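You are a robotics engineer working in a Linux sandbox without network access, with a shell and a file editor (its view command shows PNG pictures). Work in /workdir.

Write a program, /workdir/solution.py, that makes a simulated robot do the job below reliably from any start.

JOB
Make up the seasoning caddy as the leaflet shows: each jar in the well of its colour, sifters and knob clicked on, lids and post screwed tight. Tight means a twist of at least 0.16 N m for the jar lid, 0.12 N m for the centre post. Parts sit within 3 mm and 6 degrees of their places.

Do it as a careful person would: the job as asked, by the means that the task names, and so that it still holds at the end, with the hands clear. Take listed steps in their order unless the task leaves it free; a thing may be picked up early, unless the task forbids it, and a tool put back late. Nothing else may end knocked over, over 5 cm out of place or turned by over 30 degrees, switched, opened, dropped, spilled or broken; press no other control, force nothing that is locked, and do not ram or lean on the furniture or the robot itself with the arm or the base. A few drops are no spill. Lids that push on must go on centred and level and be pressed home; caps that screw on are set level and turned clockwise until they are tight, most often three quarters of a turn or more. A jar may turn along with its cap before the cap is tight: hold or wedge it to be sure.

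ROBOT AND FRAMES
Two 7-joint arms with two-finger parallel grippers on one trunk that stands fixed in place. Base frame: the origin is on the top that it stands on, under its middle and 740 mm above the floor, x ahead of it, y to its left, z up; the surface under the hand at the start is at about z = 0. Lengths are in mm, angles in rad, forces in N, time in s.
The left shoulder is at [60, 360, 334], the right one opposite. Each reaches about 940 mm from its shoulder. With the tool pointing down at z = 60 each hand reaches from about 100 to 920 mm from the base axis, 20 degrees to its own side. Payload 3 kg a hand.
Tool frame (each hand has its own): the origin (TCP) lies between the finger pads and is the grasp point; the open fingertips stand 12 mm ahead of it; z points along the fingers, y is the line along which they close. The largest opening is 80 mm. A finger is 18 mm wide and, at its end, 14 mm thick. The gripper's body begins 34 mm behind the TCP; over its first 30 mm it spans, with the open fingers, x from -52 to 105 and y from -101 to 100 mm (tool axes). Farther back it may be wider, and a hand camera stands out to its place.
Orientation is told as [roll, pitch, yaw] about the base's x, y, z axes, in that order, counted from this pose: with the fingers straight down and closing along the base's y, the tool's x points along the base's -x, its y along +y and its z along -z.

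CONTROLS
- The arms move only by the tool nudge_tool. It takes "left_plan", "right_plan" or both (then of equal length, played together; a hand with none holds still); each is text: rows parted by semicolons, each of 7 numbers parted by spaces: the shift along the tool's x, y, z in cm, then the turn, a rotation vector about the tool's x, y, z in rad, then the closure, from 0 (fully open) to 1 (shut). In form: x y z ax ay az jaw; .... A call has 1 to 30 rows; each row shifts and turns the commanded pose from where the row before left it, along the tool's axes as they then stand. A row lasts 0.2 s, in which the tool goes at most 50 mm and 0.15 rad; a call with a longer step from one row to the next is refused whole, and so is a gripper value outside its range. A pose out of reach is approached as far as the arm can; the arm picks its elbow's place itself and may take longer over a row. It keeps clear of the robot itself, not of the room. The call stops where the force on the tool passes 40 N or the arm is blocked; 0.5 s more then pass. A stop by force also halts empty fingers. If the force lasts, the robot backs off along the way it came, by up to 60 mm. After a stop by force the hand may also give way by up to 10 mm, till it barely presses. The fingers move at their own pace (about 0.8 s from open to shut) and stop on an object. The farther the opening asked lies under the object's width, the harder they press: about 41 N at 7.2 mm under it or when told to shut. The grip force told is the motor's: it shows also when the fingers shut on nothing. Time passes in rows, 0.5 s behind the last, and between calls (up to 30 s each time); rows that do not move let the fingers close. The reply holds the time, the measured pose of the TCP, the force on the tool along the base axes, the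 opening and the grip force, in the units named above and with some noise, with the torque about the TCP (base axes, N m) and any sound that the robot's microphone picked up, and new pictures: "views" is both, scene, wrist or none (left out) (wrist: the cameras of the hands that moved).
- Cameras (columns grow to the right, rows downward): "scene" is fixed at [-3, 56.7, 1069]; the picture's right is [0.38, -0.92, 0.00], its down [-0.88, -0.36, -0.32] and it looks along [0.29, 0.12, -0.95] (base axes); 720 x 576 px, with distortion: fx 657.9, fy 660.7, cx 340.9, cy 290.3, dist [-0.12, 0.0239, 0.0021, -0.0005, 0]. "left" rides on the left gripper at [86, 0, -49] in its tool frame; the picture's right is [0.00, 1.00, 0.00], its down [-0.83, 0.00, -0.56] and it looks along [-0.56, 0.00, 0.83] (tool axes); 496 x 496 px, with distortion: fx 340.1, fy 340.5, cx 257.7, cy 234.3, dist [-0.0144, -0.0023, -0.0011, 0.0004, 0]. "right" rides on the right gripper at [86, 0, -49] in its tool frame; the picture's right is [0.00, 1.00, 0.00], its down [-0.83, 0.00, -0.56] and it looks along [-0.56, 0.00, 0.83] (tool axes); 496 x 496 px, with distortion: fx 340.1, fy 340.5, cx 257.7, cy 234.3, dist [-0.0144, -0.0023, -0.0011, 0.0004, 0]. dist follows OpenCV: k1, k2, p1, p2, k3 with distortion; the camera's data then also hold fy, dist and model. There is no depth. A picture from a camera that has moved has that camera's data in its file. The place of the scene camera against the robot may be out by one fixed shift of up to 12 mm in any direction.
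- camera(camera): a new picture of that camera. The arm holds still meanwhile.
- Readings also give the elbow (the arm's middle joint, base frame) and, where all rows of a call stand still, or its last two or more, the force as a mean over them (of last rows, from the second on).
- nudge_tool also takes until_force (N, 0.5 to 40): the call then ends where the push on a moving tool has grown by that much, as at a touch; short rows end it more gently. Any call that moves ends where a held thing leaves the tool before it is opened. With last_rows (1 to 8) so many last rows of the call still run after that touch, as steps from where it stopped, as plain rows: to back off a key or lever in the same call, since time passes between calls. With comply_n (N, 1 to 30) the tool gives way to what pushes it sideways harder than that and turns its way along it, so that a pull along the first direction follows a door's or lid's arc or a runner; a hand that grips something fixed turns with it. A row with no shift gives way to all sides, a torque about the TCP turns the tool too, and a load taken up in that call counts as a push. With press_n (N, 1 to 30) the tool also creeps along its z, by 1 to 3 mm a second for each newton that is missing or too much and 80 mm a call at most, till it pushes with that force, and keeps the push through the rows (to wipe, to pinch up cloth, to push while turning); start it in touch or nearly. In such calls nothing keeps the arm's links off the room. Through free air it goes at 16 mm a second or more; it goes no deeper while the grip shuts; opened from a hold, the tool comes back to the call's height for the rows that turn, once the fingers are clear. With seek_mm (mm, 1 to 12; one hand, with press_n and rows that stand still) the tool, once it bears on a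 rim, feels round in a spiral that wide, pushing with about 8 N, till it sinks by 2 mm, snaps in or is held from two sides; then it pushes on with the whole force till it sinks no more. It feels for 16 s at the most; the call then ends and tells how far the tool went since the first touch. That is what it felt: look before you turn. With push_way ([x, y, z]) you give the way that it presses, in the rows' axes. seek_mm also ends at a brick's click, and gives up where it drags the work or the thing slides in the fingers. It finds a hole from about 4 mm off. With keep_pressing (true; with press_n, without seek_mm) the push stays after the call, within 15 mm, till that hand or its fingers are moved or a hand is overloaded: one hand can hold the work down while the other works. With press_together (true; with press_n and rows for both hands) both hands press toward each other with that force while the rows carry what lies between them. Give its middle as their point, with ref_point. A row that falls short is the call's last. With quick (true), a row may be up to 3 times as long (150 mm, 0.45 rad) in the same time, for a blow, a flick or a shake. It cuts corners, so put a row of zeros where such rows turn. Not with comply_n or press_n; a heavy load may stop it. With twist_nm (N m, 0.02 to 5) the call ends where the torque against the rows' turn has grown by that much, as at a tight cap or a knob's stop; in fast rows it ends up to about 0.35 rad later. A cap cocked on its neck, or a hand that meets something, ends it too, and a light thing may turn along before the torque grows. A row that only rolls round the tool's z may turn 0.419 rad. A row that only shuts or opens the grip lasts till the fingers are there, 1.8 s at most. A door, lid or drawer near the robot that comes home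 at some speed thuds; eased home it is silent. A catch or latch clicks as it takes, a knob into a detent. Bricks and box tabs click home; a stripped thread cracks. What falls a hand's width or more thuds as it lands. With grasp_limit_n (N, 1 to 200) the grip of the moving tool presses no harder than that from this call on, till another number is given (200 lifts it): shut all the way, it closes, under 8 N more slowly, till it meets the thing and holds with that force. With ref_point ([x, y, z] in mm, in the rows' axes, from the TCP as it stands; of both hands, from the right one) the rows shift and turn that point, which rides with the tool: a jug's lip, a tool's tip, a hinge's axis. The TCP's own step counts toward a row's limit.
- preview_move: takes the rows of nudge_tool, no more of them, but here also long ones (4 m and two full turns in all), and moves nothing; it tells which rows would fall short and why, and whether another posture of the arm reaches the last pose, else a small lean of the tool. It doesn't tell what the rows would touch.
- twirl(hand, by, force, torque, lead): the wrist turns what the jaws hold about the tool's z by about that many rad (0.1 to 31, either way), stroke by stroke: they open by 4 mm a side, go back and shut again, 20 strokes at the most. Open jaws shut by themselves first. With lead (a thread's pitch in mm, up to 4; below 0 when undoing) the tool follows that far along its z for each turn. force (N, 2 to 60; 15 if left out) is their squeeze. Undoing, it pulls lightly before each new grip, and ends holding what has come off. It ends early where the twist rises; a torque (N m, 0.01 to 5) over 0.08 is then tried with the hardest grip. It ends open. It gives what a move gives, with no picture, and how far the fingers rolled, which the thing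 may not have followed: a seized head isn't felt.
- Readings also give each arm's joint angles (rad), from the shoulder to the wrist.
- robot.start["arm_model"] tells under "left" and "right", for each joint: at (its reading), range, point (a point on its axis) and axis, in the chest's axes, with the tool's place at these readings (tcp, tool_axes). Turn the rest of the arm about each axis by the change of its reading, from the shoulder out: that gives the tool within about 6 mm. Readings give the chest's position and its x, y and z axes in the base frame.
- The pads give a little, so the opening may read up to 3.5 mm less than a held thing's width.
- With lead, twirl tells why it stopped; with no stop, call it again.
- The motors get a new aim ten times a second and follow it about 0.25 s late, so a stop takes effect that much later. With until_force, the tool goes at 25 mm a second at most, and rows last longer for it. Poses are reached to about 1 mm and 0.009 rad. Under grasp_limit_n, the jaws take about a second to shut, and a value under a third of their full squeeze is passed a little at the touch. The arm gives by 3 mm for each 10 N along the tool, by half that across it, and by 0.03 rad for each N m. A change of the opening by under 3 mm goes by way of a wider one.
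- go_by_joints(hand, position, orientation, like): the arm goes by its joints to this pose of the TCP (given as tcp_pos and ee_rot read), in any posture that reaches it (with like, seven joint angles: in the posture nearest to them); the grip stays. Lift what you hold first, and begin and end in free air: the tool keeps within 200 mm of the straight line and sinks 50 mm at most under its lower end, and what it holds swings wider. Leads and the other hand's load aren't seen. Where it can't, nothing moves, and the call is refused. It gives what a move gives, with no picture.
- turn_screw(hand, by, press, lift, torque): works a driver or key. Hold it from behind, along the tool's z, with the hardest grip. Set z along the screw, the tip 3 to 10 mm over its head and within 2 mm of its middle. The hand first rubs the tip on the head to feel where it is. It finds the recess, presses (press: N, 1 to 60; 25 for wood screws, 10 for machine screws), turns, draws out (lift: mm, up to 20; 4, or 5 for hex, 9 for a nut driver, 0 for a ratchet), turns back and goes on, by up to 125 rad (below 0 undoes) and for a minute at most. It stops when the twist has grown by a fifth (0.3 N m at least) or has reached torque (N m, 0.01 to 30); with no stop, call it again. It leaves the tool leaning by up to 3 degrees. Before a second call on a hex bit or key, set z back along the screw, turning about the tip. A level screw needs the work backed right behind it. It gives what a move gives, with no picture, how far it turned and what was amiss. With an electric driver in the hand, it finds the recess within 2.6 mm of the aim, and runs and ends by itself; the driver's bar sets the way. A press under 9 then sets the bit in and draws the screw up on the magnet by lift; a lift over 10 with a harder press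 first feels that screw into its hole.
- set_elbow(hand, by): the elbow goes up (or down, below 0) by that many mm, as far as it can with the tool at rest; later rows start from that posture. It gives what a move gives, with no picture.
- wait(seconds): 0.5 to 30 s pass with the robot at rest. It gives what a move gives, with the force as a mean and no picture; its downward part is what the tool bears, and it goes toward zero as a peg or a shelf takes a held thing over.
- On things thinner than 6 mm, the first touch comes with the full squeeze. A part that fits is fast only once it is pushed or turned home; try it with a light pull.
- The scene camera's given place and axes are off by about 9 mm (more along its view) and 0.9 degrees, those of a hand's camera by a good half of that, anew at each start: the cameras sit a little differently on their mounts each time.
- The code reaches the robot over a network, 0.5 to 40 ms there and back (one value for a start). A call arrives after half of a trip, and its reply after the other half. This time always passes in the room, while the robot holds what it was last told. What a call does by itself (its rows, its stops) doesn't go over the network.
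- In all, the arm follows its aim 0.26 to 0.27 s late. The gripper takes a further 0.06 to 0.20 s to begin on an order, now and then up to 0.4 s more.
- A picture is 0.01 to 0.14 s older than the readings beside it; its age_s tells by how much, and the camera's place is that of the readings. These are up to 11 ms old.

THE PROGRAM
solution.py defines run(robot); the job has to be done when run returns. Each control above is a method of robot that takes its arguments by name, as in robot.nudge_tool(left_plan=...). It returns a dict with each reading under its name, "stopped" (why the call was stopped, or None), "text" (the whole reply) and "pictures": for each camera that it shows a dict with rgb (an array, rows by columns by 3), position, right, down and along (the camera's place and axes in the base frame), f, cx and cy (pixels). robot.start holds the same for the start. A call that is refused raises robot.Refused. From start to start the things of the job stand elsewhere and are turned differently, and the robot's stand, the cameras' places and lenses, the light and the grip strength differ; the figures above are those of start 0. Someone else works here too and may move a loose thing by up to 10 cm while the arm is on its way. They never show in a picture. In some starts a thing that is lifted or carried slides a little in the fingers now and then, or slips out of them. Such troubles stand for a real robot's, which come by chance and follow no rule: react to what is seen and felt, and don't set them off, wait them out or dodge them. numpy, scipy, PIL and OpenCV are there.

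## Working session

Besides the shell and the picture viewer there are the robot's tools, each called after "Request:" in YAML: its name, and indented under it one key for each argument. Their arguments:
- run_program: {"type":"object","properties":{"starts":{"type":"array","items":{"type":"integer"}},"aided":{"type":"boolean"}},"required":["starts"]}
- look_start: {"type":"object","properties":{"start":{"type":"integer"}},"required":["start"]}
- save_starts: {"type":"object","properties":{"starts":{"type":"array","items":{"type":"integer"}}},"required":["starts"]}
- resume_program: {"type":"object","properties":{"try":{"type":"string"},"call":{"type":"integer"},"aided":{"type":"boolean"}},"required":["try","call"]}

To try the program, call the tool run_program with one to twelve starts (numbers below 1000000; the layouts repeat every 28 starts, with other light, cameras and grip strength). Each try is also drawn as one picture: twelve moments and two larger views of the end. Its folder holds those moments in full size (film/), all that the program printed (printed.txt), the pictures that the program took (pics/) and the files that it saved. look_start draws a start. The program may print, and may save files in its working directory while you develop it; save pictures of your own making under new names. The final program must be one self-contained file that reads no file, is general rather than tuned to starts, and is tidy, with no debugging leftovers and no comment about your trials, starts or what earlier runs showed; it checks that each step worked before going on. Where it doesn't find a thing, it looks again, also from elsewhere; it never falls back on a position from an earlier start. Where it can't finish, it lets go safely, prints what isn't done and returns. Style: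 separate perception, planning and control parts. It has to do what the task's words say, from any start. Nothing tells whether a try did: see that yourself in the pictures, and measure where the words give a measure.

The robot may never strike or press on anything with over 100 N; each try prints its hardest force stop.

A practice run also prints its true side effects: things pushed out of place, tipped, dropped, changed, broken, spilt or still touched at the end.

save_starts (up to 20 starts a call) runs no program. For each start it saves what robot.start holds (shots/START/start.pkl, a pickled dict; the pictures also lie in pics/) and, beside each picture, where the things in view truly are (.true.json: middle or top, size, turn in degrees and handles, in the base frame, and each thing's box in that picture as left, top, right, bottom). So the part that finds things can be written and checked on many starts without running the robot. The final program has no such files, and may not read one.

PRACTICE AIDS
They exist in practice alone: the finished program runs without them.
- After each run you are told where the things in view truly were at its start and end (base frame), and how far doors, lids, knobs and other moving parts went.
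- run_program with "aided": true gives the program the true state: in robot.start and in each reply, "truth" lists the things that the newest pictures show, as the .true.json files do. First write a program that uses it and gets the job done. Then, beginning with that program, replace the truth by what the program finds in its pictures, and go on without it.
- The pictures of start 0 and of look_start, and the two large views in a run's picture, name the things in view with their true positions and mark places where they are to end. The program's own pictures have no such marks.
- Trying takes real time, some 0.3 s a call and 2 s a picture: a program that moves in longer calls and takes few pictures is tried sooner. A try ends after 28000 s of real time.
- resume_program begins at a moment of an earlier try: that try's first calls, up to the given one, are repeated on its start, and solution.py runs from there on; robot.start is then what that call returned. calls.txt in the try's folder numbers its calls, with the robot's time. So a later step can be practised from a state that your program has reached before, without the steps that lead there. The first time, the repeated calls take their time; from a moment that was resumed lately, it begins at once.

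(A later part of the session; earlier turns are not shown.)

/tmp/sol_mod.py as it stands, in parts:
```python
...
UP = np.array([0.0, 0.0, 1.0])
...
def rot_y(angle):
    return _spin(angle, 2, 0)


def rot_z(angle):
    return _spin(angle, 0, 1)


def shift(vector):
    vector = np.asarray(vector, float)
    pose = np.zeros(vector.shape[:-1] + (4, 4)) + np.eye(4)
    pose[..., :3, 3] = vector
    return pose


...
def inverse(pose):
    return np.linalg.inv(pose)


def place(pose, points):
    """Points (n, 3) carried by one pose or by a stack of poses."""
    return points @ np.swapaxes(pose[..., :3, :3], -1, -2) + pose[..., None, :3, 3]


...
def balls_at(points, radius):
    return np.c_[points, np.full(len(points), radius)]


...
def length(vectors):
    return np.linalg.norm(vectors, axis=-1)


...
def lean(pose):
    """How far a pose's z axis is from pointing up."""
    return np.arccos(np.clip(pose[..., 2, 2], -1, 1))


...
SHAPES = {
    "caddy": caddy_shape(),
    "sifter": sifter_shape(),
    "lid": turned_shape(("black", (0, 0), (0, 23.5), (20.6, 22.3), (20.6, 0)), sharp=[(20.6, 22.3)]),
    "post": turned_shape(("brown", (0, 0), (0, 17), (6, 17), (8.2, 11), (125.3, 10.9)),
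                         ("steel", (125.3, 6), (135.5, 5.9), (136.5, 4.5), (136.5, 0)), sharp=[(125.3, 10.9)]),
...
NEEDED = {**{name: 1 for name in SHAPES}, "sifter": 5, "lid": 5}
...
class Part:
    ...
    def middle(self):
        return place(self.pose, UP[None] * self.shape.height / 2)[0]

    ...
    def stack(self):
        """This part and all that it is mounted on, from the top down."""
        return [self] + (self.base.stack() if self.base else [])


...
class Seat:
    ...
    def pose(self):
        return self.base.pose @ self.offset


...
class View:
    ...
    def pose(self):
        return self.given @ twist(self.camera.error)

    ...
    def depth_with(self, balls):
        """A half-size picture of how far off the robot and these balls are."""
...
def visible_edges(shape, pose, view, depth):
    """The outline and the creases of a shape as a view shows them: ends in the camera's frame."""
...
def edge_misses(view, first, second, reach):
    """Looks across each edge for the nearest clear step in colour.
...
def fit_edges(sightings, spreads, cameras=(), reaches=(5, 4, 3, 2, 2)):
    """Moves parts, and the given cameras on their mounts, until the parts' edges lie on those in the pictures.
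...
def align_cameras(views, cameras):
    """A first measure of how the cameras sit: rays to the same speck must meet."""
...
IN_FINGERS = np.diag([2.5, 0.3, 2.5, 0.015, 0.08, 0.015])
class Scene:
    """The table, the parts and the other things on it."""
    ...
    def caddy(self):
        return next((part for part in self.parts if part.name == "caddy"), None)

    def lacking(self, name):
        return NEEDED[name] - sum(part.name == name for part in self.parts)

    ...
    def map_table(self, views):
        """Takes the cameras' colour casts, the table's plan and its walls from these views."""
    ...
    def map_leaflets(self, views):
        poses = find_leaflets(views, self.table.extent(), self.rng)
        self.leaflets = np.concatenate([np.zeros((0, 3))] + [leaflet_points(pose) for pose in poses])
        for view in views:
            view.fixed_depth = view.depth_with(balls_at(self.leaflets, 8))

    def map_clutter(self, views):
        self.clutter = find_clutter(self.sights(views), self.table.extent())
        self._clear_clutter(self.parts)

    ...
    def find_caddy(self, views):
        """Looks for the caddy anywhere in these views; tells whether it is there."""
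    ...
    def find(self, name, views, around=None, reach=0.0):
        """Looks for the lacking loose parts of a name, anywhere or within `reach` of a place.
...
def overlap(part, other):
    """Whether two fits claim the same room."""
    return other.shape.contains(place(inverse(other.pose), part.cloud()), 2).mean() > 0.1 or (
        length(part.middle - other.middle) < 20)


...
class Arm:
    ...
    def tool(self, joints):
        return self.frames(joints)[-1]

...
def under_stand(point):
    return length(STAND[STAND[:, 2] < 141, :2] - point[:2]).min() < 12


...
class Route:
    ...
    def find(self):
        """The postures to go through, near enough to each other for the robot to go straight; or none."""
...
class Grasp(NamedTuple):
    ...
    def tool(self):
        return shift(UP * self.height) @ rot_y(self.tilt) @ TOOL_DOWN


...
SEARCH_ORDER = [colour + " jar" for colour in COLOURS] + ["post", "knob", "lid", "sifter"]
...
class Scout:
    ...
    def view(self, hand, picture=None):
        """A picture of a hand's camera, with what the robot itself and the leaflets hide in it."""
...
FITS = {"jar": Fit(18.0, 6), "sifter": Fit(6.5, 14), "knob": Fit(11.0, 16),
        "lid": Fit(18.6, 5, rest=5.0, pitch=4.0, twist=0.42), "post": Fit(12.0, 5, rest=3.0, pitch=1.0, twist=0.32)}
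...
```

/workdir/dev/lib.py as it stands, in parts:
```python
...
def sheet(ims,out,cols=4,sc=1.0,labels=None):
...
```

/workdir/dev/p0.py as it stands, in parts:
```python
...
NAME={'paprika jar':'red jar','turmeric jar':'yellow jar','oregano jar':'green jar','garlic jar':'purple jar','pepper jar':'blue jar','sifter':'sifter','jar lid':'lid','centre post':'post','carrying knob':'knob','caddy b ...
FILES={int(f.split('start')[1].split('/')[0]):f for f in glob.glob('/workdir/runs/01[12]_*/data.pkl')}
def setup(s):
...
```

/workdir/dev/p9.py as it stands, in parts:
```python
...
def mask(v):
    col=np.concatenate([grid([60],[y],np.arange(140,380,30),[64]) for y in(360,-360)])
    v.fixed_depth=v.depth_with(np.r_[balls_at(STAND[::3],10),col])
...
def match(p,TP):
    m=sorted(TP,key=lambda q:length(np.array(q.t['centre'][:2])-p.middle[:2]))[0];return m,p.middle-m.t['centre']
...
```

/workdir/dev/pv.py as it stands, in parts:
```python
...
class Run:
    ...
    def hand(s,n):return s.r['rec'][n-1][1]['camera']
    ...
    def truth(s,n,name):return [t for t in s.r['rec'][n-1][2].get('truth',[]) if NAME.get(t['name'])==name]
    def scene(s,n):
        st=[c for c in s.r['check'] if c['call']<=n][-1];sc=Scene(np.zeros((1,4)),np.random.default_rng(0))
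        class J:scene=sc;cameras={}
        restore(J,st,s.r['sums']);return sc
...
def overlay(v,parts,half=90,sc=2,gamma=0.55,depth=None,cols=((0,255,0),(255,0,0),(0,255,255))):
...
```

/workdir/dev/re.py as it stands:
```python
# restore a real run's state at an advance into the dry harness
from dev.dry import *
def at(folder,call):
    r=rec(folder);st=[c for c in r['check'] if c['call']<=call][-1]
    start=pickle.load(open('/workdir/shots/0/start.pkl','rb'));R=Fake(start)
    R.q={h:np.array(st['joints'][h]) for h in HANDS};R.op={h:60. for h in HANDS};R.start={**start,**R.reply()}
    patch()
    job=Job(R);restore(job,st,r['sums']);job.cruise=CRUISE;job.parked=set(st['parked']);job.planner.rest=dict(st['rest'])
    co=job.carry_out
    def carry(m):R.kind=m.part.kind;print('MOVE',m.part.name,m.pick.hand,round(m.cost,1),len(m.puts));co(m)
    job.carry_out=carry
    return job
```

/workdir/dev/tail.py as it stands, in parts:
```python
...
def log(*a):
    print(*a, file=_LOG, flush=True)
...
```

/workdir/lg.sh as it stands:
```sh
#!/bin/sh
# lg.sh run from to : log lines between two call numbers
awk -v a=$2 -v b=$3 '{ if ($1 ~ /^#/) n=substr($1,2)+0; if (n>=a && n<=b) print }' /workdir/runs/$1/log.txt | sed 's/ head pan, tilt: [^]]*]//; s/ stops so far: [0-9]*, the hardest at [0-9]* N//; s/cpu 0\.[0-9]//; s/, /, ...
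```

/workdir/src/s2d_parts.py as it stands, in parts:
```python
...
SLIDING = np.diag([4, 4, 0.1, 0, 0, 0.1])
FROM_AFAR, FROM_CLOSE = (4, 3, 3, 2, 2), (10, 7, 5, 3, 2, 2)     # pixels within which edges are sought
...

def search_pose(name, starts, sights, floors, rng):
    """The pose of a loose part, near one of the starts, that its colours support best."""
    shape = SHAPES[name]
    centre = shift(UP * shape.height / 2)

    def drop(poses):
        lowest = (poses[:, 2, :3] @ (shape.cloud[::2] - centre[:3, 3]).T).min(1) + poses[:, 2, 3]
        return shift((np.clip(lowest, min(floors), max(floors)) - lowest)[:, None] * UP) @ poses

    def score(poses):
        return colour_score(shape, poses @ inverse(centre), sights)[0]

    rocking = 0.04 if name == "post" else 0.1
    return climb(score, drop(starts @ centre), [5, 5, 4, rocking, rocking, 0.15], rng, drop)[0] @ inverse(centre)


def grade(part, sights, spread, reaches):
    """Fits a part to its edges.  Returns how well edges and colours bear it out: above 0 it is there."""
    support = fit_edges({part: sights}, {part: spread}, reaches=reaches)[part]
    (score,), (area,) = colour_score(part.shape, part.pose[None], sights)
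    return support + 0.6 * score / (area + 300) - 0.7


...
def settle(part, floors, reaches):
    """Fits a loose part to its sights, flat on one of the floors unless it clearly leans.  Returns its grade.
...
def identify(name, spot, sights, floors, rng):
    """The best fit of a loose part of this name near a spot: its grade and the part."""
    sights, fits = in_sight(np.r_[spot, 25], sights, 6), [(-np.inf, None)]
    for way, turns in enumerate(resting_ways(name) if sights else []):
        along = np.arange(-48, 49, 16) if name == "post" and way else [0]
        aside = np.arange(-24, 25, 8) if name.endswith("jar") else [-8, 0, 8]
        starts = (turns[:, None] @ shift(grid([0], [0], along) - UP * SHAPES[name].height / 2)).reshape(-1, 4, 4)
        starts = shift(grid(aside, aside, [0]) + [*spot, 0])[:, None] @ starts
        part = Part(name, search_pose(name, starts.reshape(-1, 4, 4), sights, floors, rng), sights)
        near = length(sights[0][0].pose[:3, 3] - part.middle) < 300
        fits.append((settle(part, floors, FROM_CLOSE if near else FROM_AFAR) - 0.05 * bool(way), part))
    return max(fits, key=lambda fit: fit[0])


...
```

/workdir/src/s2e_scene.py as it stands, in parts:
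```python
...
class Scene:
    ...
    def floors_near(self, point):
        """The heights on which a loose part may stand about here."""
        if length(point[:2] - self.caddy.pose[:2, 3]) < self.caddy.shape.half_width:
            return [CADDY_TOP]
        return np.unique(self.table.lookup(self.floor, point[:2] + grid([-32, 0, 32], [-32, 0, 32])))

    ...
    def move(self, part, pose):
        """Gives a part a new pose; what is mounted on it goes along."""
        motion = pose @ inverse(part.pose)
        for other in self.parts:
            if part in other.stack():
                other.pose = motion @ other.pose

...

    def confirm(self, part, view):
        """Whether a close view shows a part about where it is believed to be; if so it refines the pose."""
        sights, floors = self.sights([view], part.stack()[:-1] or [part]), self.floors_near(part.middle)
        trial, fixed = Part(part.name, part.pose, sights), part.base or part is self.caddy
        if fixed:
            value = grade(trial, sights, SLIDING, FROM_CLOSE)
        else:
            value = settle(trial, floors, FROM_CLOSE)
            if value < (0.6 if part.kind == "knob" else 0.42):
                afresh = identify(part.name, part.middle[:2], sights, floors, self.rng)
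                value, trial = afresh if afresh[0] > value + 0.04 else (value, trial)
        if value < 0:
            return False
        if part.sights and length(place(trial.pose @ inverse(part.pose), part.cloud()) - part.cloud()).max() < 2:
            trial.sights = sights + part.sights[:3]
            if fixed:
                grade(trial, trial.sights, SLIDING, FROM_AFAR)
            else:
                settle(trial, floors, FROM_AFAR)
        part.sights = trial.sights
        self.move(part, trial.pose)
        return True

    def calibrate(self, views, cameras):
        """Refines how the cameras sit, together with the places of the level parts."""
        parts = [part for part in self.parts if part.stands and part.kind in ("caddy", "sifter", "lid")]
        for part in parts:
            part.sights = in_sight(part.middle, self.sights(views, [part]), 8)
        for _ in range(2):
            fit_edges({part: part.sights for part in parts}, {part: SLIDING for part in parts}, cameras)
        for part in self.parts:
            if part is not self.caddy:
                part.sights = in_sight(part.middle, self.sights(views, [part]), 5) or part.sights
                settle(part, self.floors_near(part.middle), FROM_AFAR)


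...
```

View /tmp/a.jpg

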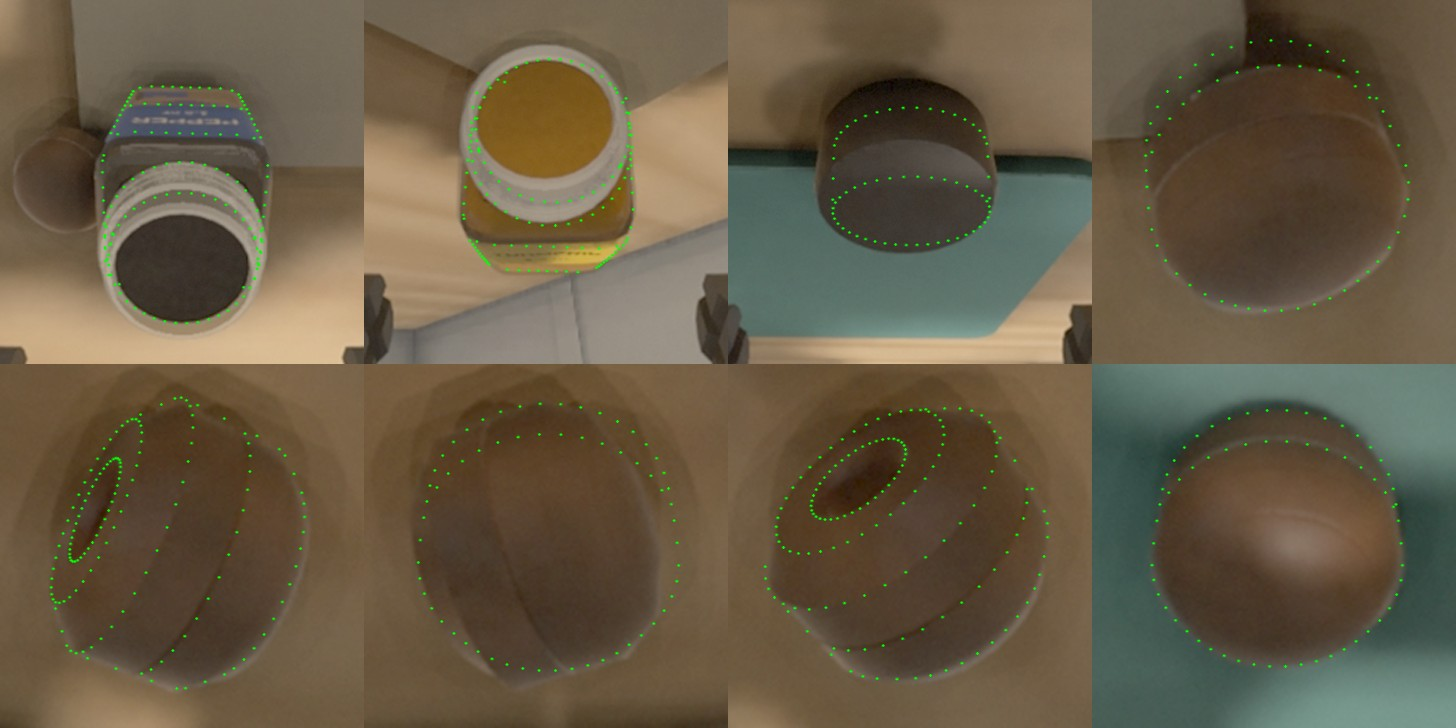

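```bash
cd /workdir; export OMP_NUM_THREADS=1 OPENBLAS_NUM_THREADS=1
python - <<'E'
from dev.ed import sub
s=open('src/s2e_scene.py').read()
a=s.index('    def confirm(');b=s.index('    def calibrate(')
s=s[:a]+'''    def confirm(self, part, view):
        """Whether a close view shows a part about where it is believed to be; if so it refines the pose.

        A loose part has to match the better, the less the view is backed by earlier ones.
        """
        sights, fixed = self.sights([view], part.stack()[:-1] or [part]), part.base or part is self.caddy
        trial, floors = Part(part.name, part.pose, sights), self.floors_near(part.middle)

        def fit(reaches):
            return grade(trial, trial.sights, SLIDING, reaches) if fixed else settle(trial, floors, reaches)

        value = fit(FROM_CLOSE)
        change = length(trial.middle - part.middle)
        backed = sum(is_close(earlier, part) for earlier, _ in part.sights) > 1 and change < 5
        if value < (0 if fixed or backed else 0.5 if change > 3 or part.kind == "knob" else 0.2):
            return False
        if part.sights and change < (1.5 if fixed else 5):
            trial.sights = sights + part.sights[:3]
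            fit(FROM_AFAR)
        part.sights = trial.sights
        self.move(part, trial.pose)
        return True

'''+s[b:]
open('src/s2e_scene.py','w').write(s)
sub('s2d_parts.py','''        near = length(sights[0][0].pose[:3, 3] - part.middle) < 300
        fits.append((settle(part, floors, FROM_CLOSE if near else FROM_AFAR) - 0.05 * bool(way), part))
''','''        value = settle(part, floors, FROM_CLOSE if is_close(sights[0][0], part) else FROM_AFAR)
        fits.append((value - 0.05 * bool(way), part))
''')
sub('s2d_parts.py','''def search_pose(''','''def is_close(view, part):
    return length(view.pose[:3, 3] - part.middle) < 330


def search_pose(''')
E
cat > /tmp/b.py <<'E'
from dev.cf import *
import dev.lib as L, re as RE, time
ims=[]
s0=L.settle;G=[]
def st(part,*a):
    v=s0(part,*a);G.append((round(float(v),2),round(np.degrees(lean(part.pose))),round(float(length(part.middle-t['centre'])),1)));return v
L.settle=st
for f in ('022_start1','022_start9'):
  R=Run(f);cams=[]
  for l in open(f'/workdir/runs/{f}/log.txt'):
    if l.startswith('ADVANCE'):cams=[]
    m=RE.match(r'\s+#(\d+) camera',l)
    if m:cams.append(int(m[1]))
    m=RE.match(r'FIND (.*?) \[\[([^\]]*)\]',l)
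    if m and cams[-1]>50:
        name,at,n=m[1],np.array(m[2].split(','),float),cams[-1];sc=R.scene(n);t=min(R.truth(n,name),key=lambda t:length(at-t['centre']))
        G.clear();t0=time.process_time()
        v,p=identify(name,at[:2],sc.sights([R.view(c) for c in cams]),sc.floors_near(at),sc.rng)
        print(n,name,t['tilt'],len(cams),round(v,2),p.middle-t['centre'],round(np.degrees(lean(p.pose))),sorted(G)[::-1][:4],round(time.process_time()-t0,1))
E
python /tmp/b.py
```

```text
107 blue jar 0 2 0.52 [ 2.   -0.08 -5.82] 6 [(0.52, 6, 6.2), (0.12, 90, 43.5)] 0.4
143 yellow jar 84 2 0.38 [ 0.04  0.2  -0.8 ] 82 [(0.43, 82, 0.8), (-0.31, 0, 24.9)] 0.6
158 red jar 0 2 0.51 [ 15.6   -4.41 -13.43] 117 [(0.56, 117, 21.1), (0.11, 0, 3.5)] 0.3
287 sifter 0 2 0.41 [-0.83 -1.3  -0.7 ] 0 [(0.41, 0, 1.7)] 0.2
426 sifter 0 2 0.67 [ 0.33 -0.19 -0.7 ] 0 [(0.67, 0, 0.8)] 0.2
811 knob 90 2 0.57 [0.26 0.29 0.08] 88 [(0.62, 88, 0.4), (0.61, 87, 0.4), (0.54, 88, 0.4), (0.4, 88, 2.1)] 1.0
823 knob 90 2 0.6 [ 0.14  0.56 -1.15] 89 [(0.65, 89, 1.3), (0.61, 88, 1.3), (0.35, 102, 0.8), (0.29, 95, 2.4)] 0.9
855 knob 180 2 0.62 [ 0.17  0.16 -0.89] 180 [(0.67, 180, 0.9), (0.48, 81, 6.7), (0.4, 81, 0.7), (0.39, 0, 1.3)] 1.0
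201 sifter 0 2 0.51 [ 0.32  0.1  -0.7 ] 0 [(0.51, 0, 0.8)] 0.2
227 sifter 0 2 0.65 [-0.49  0.44 -0.69] 0 [(0.65, 0, 1.0)] 0.2
```

```bash
cd /workdir; export OMP_NUM_THREADS=1 OPENBLAS_NUM_THREADS=1
./lg.sh 022_start1 150 161 170
cat > /tmp/b.py <<'E'
from dev.cf import *
R=Run('022_start1');ims=[]
for n,name in ((158,'red jar'),(107,'blue jar')):
    cams=[c for c in R.file if n-6<c<=n];sc=R.scene(n);t=R.truth(n,name)[0];at=np.array(t['centre']);print(cams,t,sc.floors_near(at),[(p.name,p.middle.round()) for p in sc.parts if length(p.middle-at)<100])
    S=sc.sights([R.view(c) for c in cams])
    v,p=identify(name,at[:2],S,sc.floors_near(at),sc.rng);print(v,p.middle-at,lean(p.pose))
    for w,d in S:ims.append(overlay(w,[p],80,2.2,depth=d))
sheet(ims,'/tmp/a.jpg',4)
E
python /tmp/b.py
```

```text
  #150 camera left 
HELD red jar grade -0.18 change [-0.4 -0.2  0.6 -0.4  0.1 -0.1] given err [ 0.2 -0.4 -0.4] tilt 0:0 seen err [ 0.2 -0.3 -1.1] tilt 0:0
  #151 335.2 nudge4 l  p=[65.6,784.5,112.7] e=[0,0.4,2.43] F=[-0.1,-0.2,-0.6] T=[0.01,-0.02,0.01] op=44.3 
  #152 336.4 go_by l  p=[66.1,784.7,113.0] e=[0,0.4,2.43] F=[-0.8,1.0,-0.1] T=[-0.02,0.04,0.02] op=0.0  stopped (left hand): the held thing left the tool; the commanded p
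RECOVER the left arm did not arrive: stopped (left hand): the held thing left the tool; the commanded pose is now the measured one
  #153 337.9 wait r {'seconds': 1.0} p=[118.6,-694.1,469.9] e=[0,0.0,-1.4] F=[0.6,-0.8,1.0] T=[0.03,-0.01,0.01] op=80.0 
  #154 339.3 nudge1 l  p=[66.0,784.4,112.9] e=[0,0.4,2.43] F=[-0.2,-0.3,0] T=[-0.01,-0.03,0] op=58.8 
ADVANCE jar at call 154
  #155 341.4 go_by l  p=[64.9,785.4,220.4] e=[0,0.3,2.36] F=[-0.3,-0.3,0.1] T=[-0.03,0,0.0] op=58.8 
  #156 camera left 
  #157 343.8 go_by l  p=[-87.2,825.4,143.1] e=[0,1.2,2.88] F=[0,-0.2,-0.6] T=[-0.01,0,0.0] op=58.8 
  #158 camera left 
FIND red jar [[67.0,803.0,48.0]]
ADVANCE jar at call 158
MOVE red jar left from [ 66.9 803.3  47.6] to seat [238.  510.5   9.9] cost 7.6
  #159 348.3 go_by l  p=[52.6,818.5,225.6] e=[0,0.4,2.34] F=[0.3,0,0.8] T=[0,-0.01,-0.02] op=58.8 cpu 2.8
  #160 349.4 go_by l  p=[52.2,818.1,120.8] e=[0,0.4,2.34] F=[0.2,0.3,0] T=[0.02,-0.02,-0.01] op=58.8 
  #161 camera left 
CONFIRM red jar True grades [0.54,0.45,0.51,0.53] moved [ 0.2 -0.1 -0. ] at [ 67.  803.2  47.6] err [ 0.   0.2 -0.4] tilt 0:0
[156, 158] {'name': 'paprika jar', 'centre': [67.0, 803.0, 48.0], 'size': [44.0, 44.0, 96.0], 'yaw': 134.0, 'tilt': 0, 'foot_top_z': [0.0, 96.0]} [0.] [('red jar', array([ 67., 803.,  48.]))]
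0.5133838684509839 [ 15.6   -4.41 -13.43] 2.0421005345557526
[105, 107] {'name': 'pepper jar', 'centre': [210.0, 925.0, 56.0], 'size': [44.0, 44.0, 96.0], 'yaw': 89.0, 'tilt': 0, 'foot_top_z': [8.0, 104.0]} [0. 8.] [('knob', array([197., 963.,  18.])), ('blue jar', array([210., 925.,  56.]))]
0.5177576433036828 [ 2.   -0.08 -5.82] 0.10493689138286443
```

```bash
cd /workdir; export OMP_NUM_THREADS=1 OPENBLAS_NUM_THREADS=1
cat > /tmp/b.py <<'E'
from dev.cf import *
import re as RE
# support of in-hand fits from many starts: true start vs the others
for f in ('022_start1',):
  R=Run(f);n=0
  for l in open(f'/workdir/runs/{f}/log.txt'):
    m=RE.match(r'\s+#(\d+) camera',l)
    if m:n=int(m[1])
    m=RE.match(r'HELD (.*?) grade',l)
    if not m or n in(105,):continue
    name=m[1];tool=R.tool(n);ts=R.truth(n,name)
    if not ts:continue
    t=min(ts,key=lambda t:length(tool[:3,3]-t['centre']))
    if t['tilt']>2 or R.hand(n)!='left':continue
    v=R.view(n);yaw=np.arctan2(tool[0,1],-tool[1,1]);S=SHAPES[name]
    true=shift(np.array(t['centre'])-[0,0,.5])@rot_z(yaw)@shift(-UP*S.height/2);pose=inverse(tool)@true
    axes=np.kron(np.eye(2),tool[:3,:3]);out=[]
    for slide,swing in product(np.arange(-10,11,5),(0,.25,-.25)):
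        p=Part(name,tool@rot_y(swing)@shift(slide*UP)@pose)
        s=fit_edges({p:[(v,v.fixed_depth)]},{p:axes@IN_FINGERS},reaches=FROM_CLOSE)[p]
        out.append((s,length(place(p.pose,S.cloud)-place(true,S.cloud)).max()))
    good=max([s for s,e in out if e<2.5],default=0);bad=max([(s,e) for s,e in out if e>=3],default=(0,0))
    print(n,name,f'{out[6][0]:.2f}/{good:.2f} bad {bad[0]:.2f}({bad[1]:.0f})',end=' | ')
E
python /tmp/b.py
```

```text
68 purple jar 0.85/0.85 bad 0.75(6) | 73 purple jar 0.85/0.85 bad 0.68(3) | 82 green jar 0.80/0.80 bad 0.74(20) | 87 green jar 0.83/0.83 bad 0.75(5) | 99 blue jar 0.81/0.81 bad 0.78(5) | 114 blue jar 0.88/0.88 bad 0.81(6) | 119 blue jar 0.91/0.91 bad 0.75(20) | 131 yellow jar 0.74/0.74 bad 0.74(22) | 136 yellow jar 0.57/0.57 bad 0.66(18) | 150 red jar 0.74/0.74 bad 0.68(7) | 165 red jar 0.78/0.78 bad 0.65(6) | 170 red jar 0.76/0.76 bad 0.65(11) | 186 yellow jar 0.88/0.00 bad 0.88(4) | 197 yellow jar 0.88/0.88 bad 0.66(10) | 201 yellow jar 0.77/0.77 bad 0.67(4) | 211 yellow jar 0.68/0.68 bad 0.61(18) | 216 yellow jar 0.69/0.69 bad 0.60(19) | 228 sifter 0.88/0.91 bad 0.65(11) | 232 sifter 0.89/0.89 bad 0.68(12) | 243 sifter 0.94/0.94 bad 0.66(4) | 247 sifter 0.88/0.88 bad 0.69(9) | 256 sifter 0.93/0.93 bad 0.71(5) | 260 sifter 0.84/0.84 bad 0.71(7) | 277 sifter 0.89/0.89 bad 0.72(7) | 293 sifter 0.89/0.91 bad 0.69(6) | 297 sifter 0.88/0.88 bad 0.56(4) | 371 sifter 0.89/0.97 bad 0.97(13) | 375 sifter 0.67/0.00 bad 0.82(9) | 388 sifter 0.89/0.89 bad 0.72(7) | 392 sifter 0.82/0.82 bad 0.76(5) | 433 sifter 0.87/0.87 bad 0.62(7) | 438 sifter 0.85/0.85 bad 0.68(5) | 451 lid 0.85/0.85 bad 0.88(10) | 456 lid 0.85/0.85 bad 0.65(15) | 506 lid 0.86/0.86 bad 0.77(13) | 511 lid 0.88/0.88 bad 0.74(10) | 557 lid 0.91/0.91 bad 0.76(16) | 561 lid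 0.88/0.88 bad 0.75(4) | 602 lid 0.80/0.80 bad 0.74(16) | 606 lid 0.88/0.88 bad 0.68(12) | 617 lid 0.90/0.90 bad 0.72(11) | 622 lid 0.85/0.85 bad 0.72(14) | 657 lid 0.84/0.84 bad 0.76(5) | 667 lid 0.92/0.92 bad 0.81(5) | 672 lid 0.84/0.84 bad 0.75(10) | 696 post 0.95/0.95 bad 0.85(5) | 701 post 0.90/0.90 bad 0.85(6) | 773 knob 0.86/0.86 bad 0.86(17) | 777 knob 0.94/0.00 bad 0.82(12) | 962 knob 0.94/0.98 bad 0.76(6) | 966 knob 0.96/0.96 bad 0.70(8) | 
```

```bash
cd /workdir; export OMP_NUM_THREADS=1 OPENBLAS_NUM_THREADS=1
cat > /tmp/b.py <<'E'
from dev.cf import *
import re as RE
ims=[];T=[]
def measures(p,v):
    a,b=visible_edges(p.shape,p.pose,v,v.fixed_depth)
    if not len(a):return [0]*4
    _,_,m,w,c=edge_misses(v,a,b,2);_,_,m6,w6,c6=edge_misses(v,a,b,8)
    return [w@((abs(m)<1.2)&(c>0))/w.sum(),w@(c*np.exp(-(m/1.2)**2))/w.sum(),w@((abs(m6)<1.5)&(c6>0))/w.sum(),w@(np.sqrt(c6)*np.exp(-(m6/1.5)**2))/w.sum()]
for f in ('022_start1',):
  R=Run(f);n=0
  for l in open(f'/workdir/runs/{f}/log.txt'):
    m=RE.match(r'\s+#(\d+) camera',l)
    if m:n=int(m[1])
    m=RE.match(r'HELD (.*?) grade',l)
    if not m or n in(105,186,777):continue
    name=m[1];tool=R.tool(n);ts=R.truth(n,name)
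    if not ts:continue
    t=min(ts,key=lambda t:length(tool[:3,3]-t['centre']))
    if t['tilt']>2 or R.hand(n)!='left':continue
    v=R.view(n);yaw=np.arctan2(tool[0,1],-tool[1,1]);S=SHAPES[name]
    true=shift(np.array(t['centre'])-[0,0,.5])@rot_z(yaw)@shift(-UP*S.height/2);pose=inverse(tool)@true
    axes=np.kron(np.eye(2),tool[:3,:3]);out=[]
    for slide,swing in product(np.arange(-10,11,5),(0,.25,-.25)):
        p=Part(name,tool@rot_y(swing)@shift(slide*UP)@pose)
        fit_edges({p:[(v,v.fixed_depth)]},{p:axes@IN_FINGERS},reaches=FROM_CLOSE)[p]
        out.append((np.array(measures(p,v)),length(place(p.pose,S.cloud)-place(true,S.cloud)).max(),p))
    bad=[o for o in out if o[1]>=3.5 and o is not out[6]]
    T.append(np.r_[out[6][0],out[6][0]-np.max([o[0] for o in bad],0)])
    if n in(371,375,136,451,773,82,131,696):ims.append(overlay(v,[out[6][2],max(bad,key=lambda o:o[0][0])[2]],185,1.0))
T=np.array(T);np.set_printoptions(precision=2);print(np.percentile(T,[0,5,25,50,75],0))
sheet(ims,'/tmp/a.jpg',4)
E
python /tmp/b.py
```

```text
[[ 0.59  0.46  0.49  0.39 -0.16 -0.08 -0.11 -0.16]
 [ 0.68  0.56  0.69  0.57 -0.02  0.07  0.02  0.08]
 [ 0.83  0.67  0.78  0.69  0.06  0.14  0.14  0.15]
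 [ 0.86  0.73  0.82  0.75  0.13  0.24  0.17  0.25]
 [ 0.89  0.78  0.89  0.79  0.16  0.33  0.27  0.33]]
```

View /tmp/a.jpg

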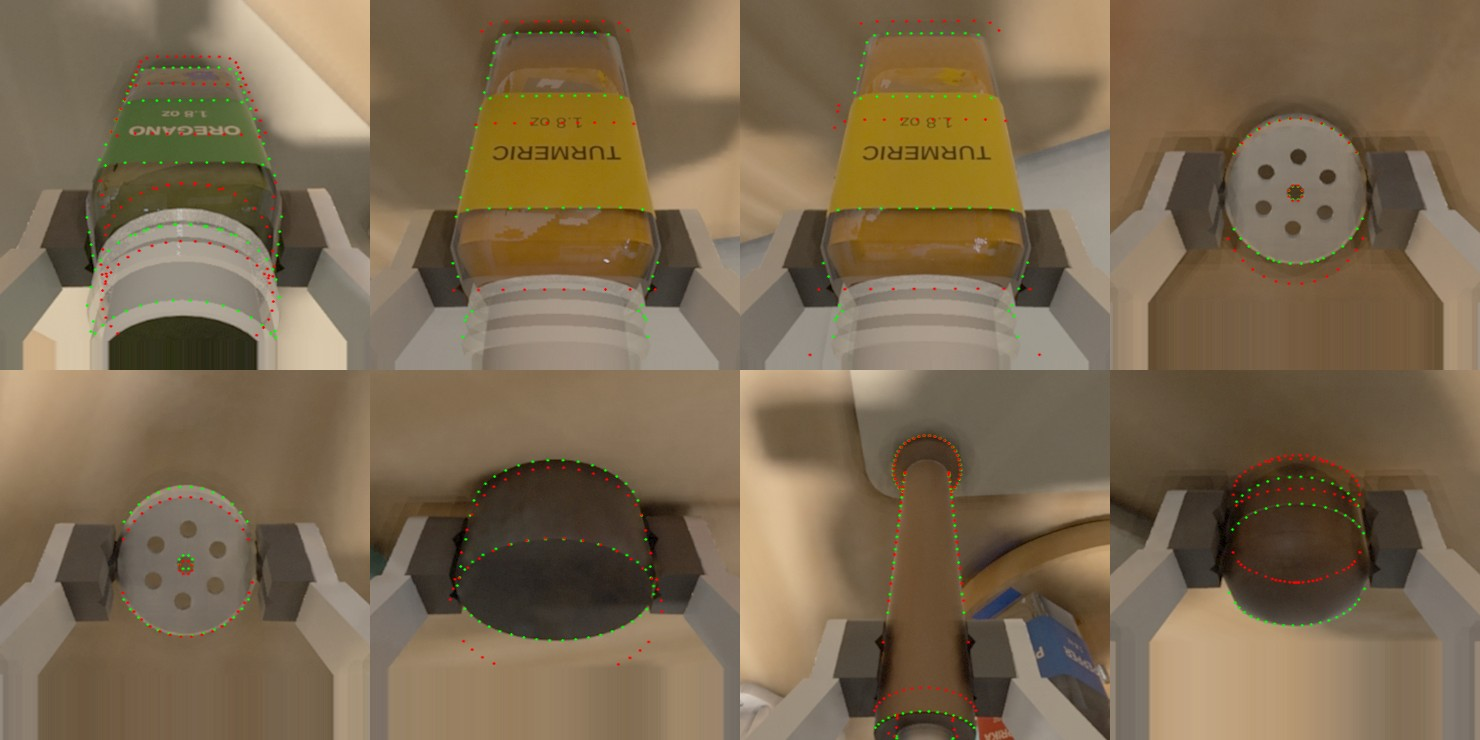

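```bash
cd /workdir; cat dev/p0.py dev/scenes.py dev/p9.py; ls dev/*.pkl data 2>/dev/null | head; ls runs | tr '\n' ' '
```

```text
from dev.lib import *
NAME={'paprika jar':'red jar','turmeric jar':'yellow jar','oregano jar':'green jar','garlic jar':'purple jar','pepper jar':'blue jar','sifter':'sifter','jar lid':'lid','centre post':'post','carrying knob':'knob','caddy base':'caddy'}
FILES={int(f.split('start')[1].split('/')[0]):f for f in glob.glob('/workdir/runs/01[12]_*/data.pkl')}
def setup(s):
    d=load(FILES[s]);cams={};V=[]
    for v in d['views']:
        h=v['hand']
        if h not in cams:cams[h]=Camera(inverse(v['tool'])@given_pose(v['pic']))
        w=View(v['pic'],cams[h]);w.tag=v['tag'];w.hand=h;w.tool=v['tool']
        w.fixed_depth=w.depth_with(carry_balls(v['tool'],hand_balls(80)[len(HAND_BALLS):]+[0,0,0,2]))
        V.append(w)
    return d,cams,V
def truth_parts(d):
    P=[]
    for t in d['truth']:
        if t['name'] not in NAME:continue
        n=NAME[t['name']]
        if n not in('sifter','lid') and any(p.name==n for p in P):continue
        if sum(p.name==n for p in P)>=5:continue
        H=40 if n=='caddy' else SHAPES[n].height
        p=Part(n,shift(np.array(t['centre'])-[0,0,H/2])@rot_z(np.radians(t['yaw']-(90 if n=='caddy' else 0))));p.t=t;P.append(p)
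    return P
def draw(view,parts,sc=1,crop=None,dots=True):
    im=cv2.resize(np.uint8(255*(view.rgb/255)**0.7),None,fx=sc,fy=sc,interpolation=cv2.INTER_CUBIC)
    for p in parts:
        a,b=visible_edges(p.shape,p.pose,view,view.fixed_depth)
        for u in view.pixels((a+b)/2)[0]:cv2.circle(im,tuple(np.round(((u+.5)*sc-.5)*8).astype(int)),8 if sc>2 else 4,(0,255,255),-1,cv2.LINE_AA,3)
    if crop:
        c=(view.pixels(place(inverse(view.pose),parts[0].middle[None]))[0][0]*sc).astype(int);im=np.pad(im,((crop,crop),(crop,crop),(0,0)))[c[1]:c[1]+2*crop,c[0]:c[0]+2*crop]
    return im
FLAT=np.diag([3,3,.3,0,0,.1]);FREE=np.diag([5,5,5,.2,.2,.2])
def near(p,V,far=330):
    return [v for v in V if v.tag not in('start',) and length(v.pose[:3,3]-p.middle)<far and v.shows(place(inverse(v.pose),p.middle[None]),v.fixed_depth)[1][0]]
def calibrated(s):
    d,cams,V=setup(s);align_cameras([v for v in V if v.tag in('start','side','survey')],list(cams.values()))
    P=truth_parts(d);use=[p for p in P if not p.t['tilt'] and p.kind in('caddy','sifter','lid')]
    e0=[c.error.copy() for c in cams.values()]
    sup=fit_edges({p:[(v,v.fixed_depth) for v in near(p,V,600)] for p in use},{p:FLAT for p in use},cams.values(),(5,4,3,2,2,2))
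    return d,cams,V,P,sup,e0
if __name__=='__main__':
  for s in(0,8,22):
    t=time.time();d,cams,V,P,sup,e0=calibrated(s)
    for c,e in zip(cams.values(),e0):print(e*[1,1,1,500,500,500],c.error*[1,1,1,500,500,500])
    for p in sup:print(p.name,p.middle-p.t['centre'],round(sup[p],2),end='; ')
    print(time.time()-t)
# planner test scenes for all 28 layouts: estimated maps, parts snapped flat where the truth says so
from dev.rec import *
class J:pass
out={}
for n in range(28):
    f=[x for x in glob.glob(f'/workdir/runs/01[34]_start{n}/rec.pkl')]
    if f:
        r=rec(f[0].split('/')[-2]);st=r['check'][0];sums=r['sums'];T=truth0(r) if '013' in f[0] else r['start']['truth']+[t for x in r['rec'][:55] if x[2] for t in x[2].get('truth',[])]
    else:
        S,cams,A,T=pickle.load(open(f'/tmp/scene{n}.pkl','rb'));sums=S.table.sums
        st=dict(parts=[(p.name,p.pose,None) for p in S.parts],leaflets=S.leaflets,clutter=S.clutter,walls=S.walls,near_walls=S.near_walls,cams={h:(c.mount,c.error,c.cast) for h,c in cams.items()})
    P=[]
    for name,pose,_ in st['parts']:
        p=Part(name,pose);c=[t for t in T if NAME.get(t['name'])==name and length(p.middle-t['centre'])<12]
        if c and c[0]['tilt'] in(0,90,180) and name!='caddy' and not(name=='post' and c[0]['tilt']):
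            pose=levelled(p,8. if c[0]['foot_top_z'][0]>4 else 0.,-UP)
        P.append((name,pose,None))
    st['parts']=P;out[n]=(st,np.float32(sums))
pickle.dump(out,open('/workdir/dev/scenes.pkl','wb'))
from dev.p0 import *
def mask(v):
    col=np.concatenate([grid([60],[y],np.arange(140,380,30),[64]) for y in(360,-360)])
    v.fixed_depth=v.depth_with(np.r_[balls_at(STAND[::3],10),col])
def build(s):
    d,cams,A=setup(s)
    for v in A:mask(v)
    V=[v for v in A if v.tag in('start','side','survey')]
    S=Scene(np.array([[550.,500,300,50]]),np.random.default_rng(0));t=time.time()
    align_cameras(V,list(cams.values()));S.map_table(V);S.map_leaflets(V);t1=time.time()
    S.find_caddy(V)
    for n in ['purple jar','red jar','yellow jar','green jar','blue jar','post','knob','lid','sifter']:S.find(n,V)
    t2=time.time();S.map_clutter(V);t3=time.time()
    for v in A:
        if v not in V:v.fixed_depth=v.depth_with(balls_at(S.leaflets,8))
    S.calibrate([v for v in A if v in V or v.tag=='caddy'],cams.values())
    print('==',s,'t',[round(x) for x in(t1-t,t2-t1,t3-t2,time.time()-t3)],'lacking',{n:S.lacking(n) for n in NEEDED if S.lacking(n)},'clutter',len(S.clutter))
    return d,cams,A,S
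def match(p,TP):
    m=sorted(TP,key=lambda q:length(np.array(q.t['centre'][:2])-p.middle[:2]))[0];return m,p.middle-m.t['centre']
if __name__=='__main__':
  for s in map(int,sys.argv[1:]):
    d,cams,A,S=build(s);TP=truth_parts(d);out=[]
    pickle.dump((S,cams,A,d['truth']),open(f'/tmp/scene{s}.pkl','wb'))
    for p in S.parts:
        m,e=match(p,TP)
        if m.name!=p.name or length(e)>3 or abs(np.degrees(lean(p.pose))-m.t['tilt'])>3:out.append(f"{p.name}{'' if m.name==p.name else '?'+m.name} {e.round(0)} {np.degrees(lean(p.pose)):.0f}:{m.t['tilt']}")
    print('  ',' | '.join(out))
dev/S.pkl
dev/cal19.pkl
dev/colours.pkl
dev/scenes.pkl
004_start0 005_start15 006_start19 007_start19 008_start1 008_start2 008_start3 008_start4 008_start5 008_start6 009_start17 009_start19 009_start20 009_start3 010_start1 010_start17 010_start19 010_start9 011_start0 011_start10 011_start6 011_start7 012_start11 012_start13 012_start18 012_start21 012_start22 012_start27 012_start3 012_start8 013_start1 013_start12 013_start14 013_start15 013_start16 013_start17 013_start19 013_start2 013_start20 013_start4 013_start5 013_start9 014_start23 014_start24 014_start25 014_start26 015_start12 015_start9 016_start12 016_start9 017_start9 018_start9 019_start9 020_start9 021_start9 022_start1 022_start9 
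```

```bash
cd /workdir; export OMP_NUM_THREADS=1 OPENBLAS_NUM_THREADS=1
sed -i "s/w=View(v\['pic'\],cams\[h\]);/w=View(v['pic'],cams[h],v['tool']);/" dev/p0.py; cat dev/rec.py | head -30; cat dev/lib.py
cat > dev/bench.py <<'E'
# survey perception on recorded pictures of any layout
from dev.p9 import *
from dev.pv import Run, truth0
import dev.lib as L
def data(s):
    if isinstance(s,int) and s in FILES:
        d,cams,A=setup(s)
        for v in A:mask(v)
        return cams,[v for v in A if v.tag in('start','side','survey')],[v for v in A if v.tag=='caddy'],d['truth']
    f=s if isinstance(s,str) else glob.glob(f'/workdir/runs/01[34]_start{s}')[0].split('/')[-1]
    R=Run(f);end=min(R.r['check'][0]['call'],90);ns=[n for n in R.file if n<=end]
    for c in R.cams.values():c.error=np.zeros(6)
    A=[R.view(n) for n in ns];T=[]
    for t in [t for n in ns for t in R.r['rec'][n-1][2].get('truth',[])]:
        if not any(u['name']==t['name'] and length(np.array(u['centre'])-t['centre'])<9 for u in T):T.append(t)
    return R.cams,[v for v in A if v.given[2,3]>350],[v for v in A if v.given[2,3]<=350],T
def bench(s):
    cams,V,C,T=data(s);T=[t for t in T if t['name'] in NAME];FITS=[]
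    def near(p):
        c=[t for t in T if NAME[t['name']]==p.name]
        return min(c,key=lambda t:length(p.middle-t['centre'])) if c else {'centre':[9e3,0,0],'tilt':0}
    def ident(*a):
        v,p=I0(*a)
        if p and not under_stand(p.middle) and not any(overlap(p,q) for q in S.parts):FITS.append((p.kind,v-max(0,length(p.middle-S.caddy.middle)-620)/400,length(p.middle-near(p)['centre'])))
        return v,p
    L.identify=ident
    S=Scene(np.array([[550.,500,300,50]]),np.random.default_rng(0));t=time.process_time()
    align_cameras(V,list(cams.values()));S.map_table(V);S.map_leaflets(V)
    if not S.find_caddy(V):print('NO CADDY',s);return
    for n in SEARCH_ORDER:S.find(n,V)
    S.map_clutter(V)
    for v in C:v.fixed_depth=v.depth_with(balls_at(S.leaflets,8))
    S.calibrate(V+C,list(cams.values()));out=[];E=[]
    for p in S.parts:
        m=near(p);e=p.middle-m['centre']+[0,0,.6];E.append(length(e))
        if length(e)>3 or abs(np.degrees(lean(p.pose))-m['tilt'])>4:out.append(f"{p.name} {e.round(0)} {np.degrees(lean(p.pose)):.0f}:{m['tilt']}")
    print('==',s,f'cpu {time.process_time()-t:.0f} med {np.median(E):.1f}',{n:S.lacking(n) for n in NEEDED if S.lacking(n)} or '',' | '.join(out),flush=True)
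    pickle.dump(FITS,open(f'/tmp/fits_{os.environ.get("TAG","")}_{s}.pkl','wb'))
I0=L.identify
if __name__=='__main__':
    import os
    for s in sys.argv[1:]:bench(int(s) if s.isdigit() else s)
E
(TAG=old python -m dev.bench 0 1 2 3 4 5 6 7 8 9 10 11 12 13 > /tmp/o1.txt 2>&1 &  TAG=old python -m dev.bench 14 15 16 17 18 19 20 21 22 23 24 25 26 27 > /tmp/o2.txt 2>&1; wait); cat /tmp/o1.txt /tmp/o2.txt
```

```text
from dev.p0 import *
def rec(folder):return pickle.load(open(f'/workdir/runs/{folder}/rec.pkl','rb'))
def truth0(r):
    T=[]
    for rep in [r['start']]+[x[2] for x in r['rec'] if x[2]]:
        for t in rep.get('truth',[]):
            if t['name'] in NAME and not any(u['name']==t['name'] and length(np.array(u['centre'])-t['centre'])<5 for u in T):T.append(t)
    return T
def restore(job,st,sums):
    s=job.scene
    s.parts=[Part(n,p) for n,p,_ in st['parts']]
    for p,(_,_,b) in zip(s.parts,st['parts']):p.base=None if b is None else s.parts[b]
    s.leaflets,s.clutter,s.walls,s.near_walls=st['leaflets'],st['clutter'],st['walls'],st['near_walls']
    s.table.sums=sums;s.floor=s.table.heights()
    for h,c in job.cameras.items():c.mount,c.error,c.cast=st['cams'][h]
if __name__=='__main__':
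  for f in sys.argv[1:]:
    r=rec(f.split('/')[-1]);T=truth0(r);out=[]
    for n,pose,_ in r['check'][0]['parts']:
        p=Part(n,pose);c=[t for t in T if NAME[t['name']]==n]
        if not c:out.append(n+' untold');continue
        t=min(c,key=lambda t:length(p.middle-t['centre']));e=p.middle-t['centre']
        if length(e)>2.5 or abs(np.degrees(lean(pose))-t['tilt'])>3:out.append(f"{n} {e.round(0)} {np.degrees(lean(pose)):.0f}:{t['tilt']}")
    print(f,' | '.join(out))
import sys,glob,pickle,os,time,json
_src=''.join(open(f).read() for f in sorted(glob.glob('/workdir/src/s*.py')))
open('/tmp/sol_mod.py','w').write(_src)
exec(compile(_src,'/tmp/sol_mod.py','exec'))
np.set_printoptions(precision=2,suppress=True,linewidth=170)
def load(path):
    d=pickle.load(open(path,'rb'))
    for v in d['views']:
        p=v['pic']
        if 'png' in p:p['rgb']=cv2.imdecode(p.pop('png'),1)
    return d
def sheet(ims,out,cols=4,sc=1.0,labels=None):
    ims=[cv2.resize(np.ascontiguousarray(i[...,::-1]),None,fx=sc,fy=sc,interpolation=cv2.INTER_AREA if sc<1 else cv2.INTER_CUBIC) for i in ims]
    H=max(i.shape[0] for i in ims);W=max(i.shape[1] for i in ims);rows=(len(ims)+cols-1)//cols
    M=np.zeros((rows*H,cols*W,3),np.uint8)
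    for k,i in enumerate(ims):
        if labels:cv2.putText(i,str(labels[k]),(4,14),0,0.45,(0,255,255),1)
        M[k//cols*H:k//cols*H+i.shape[0],k%cols*W:k%cols*W+i.shape[1]]=i
    cv2.imwrite(out,M,[1,90])
Still running in the background as job /tmp/bash_jobs.1000/a432689117cf (pid 5087).
```

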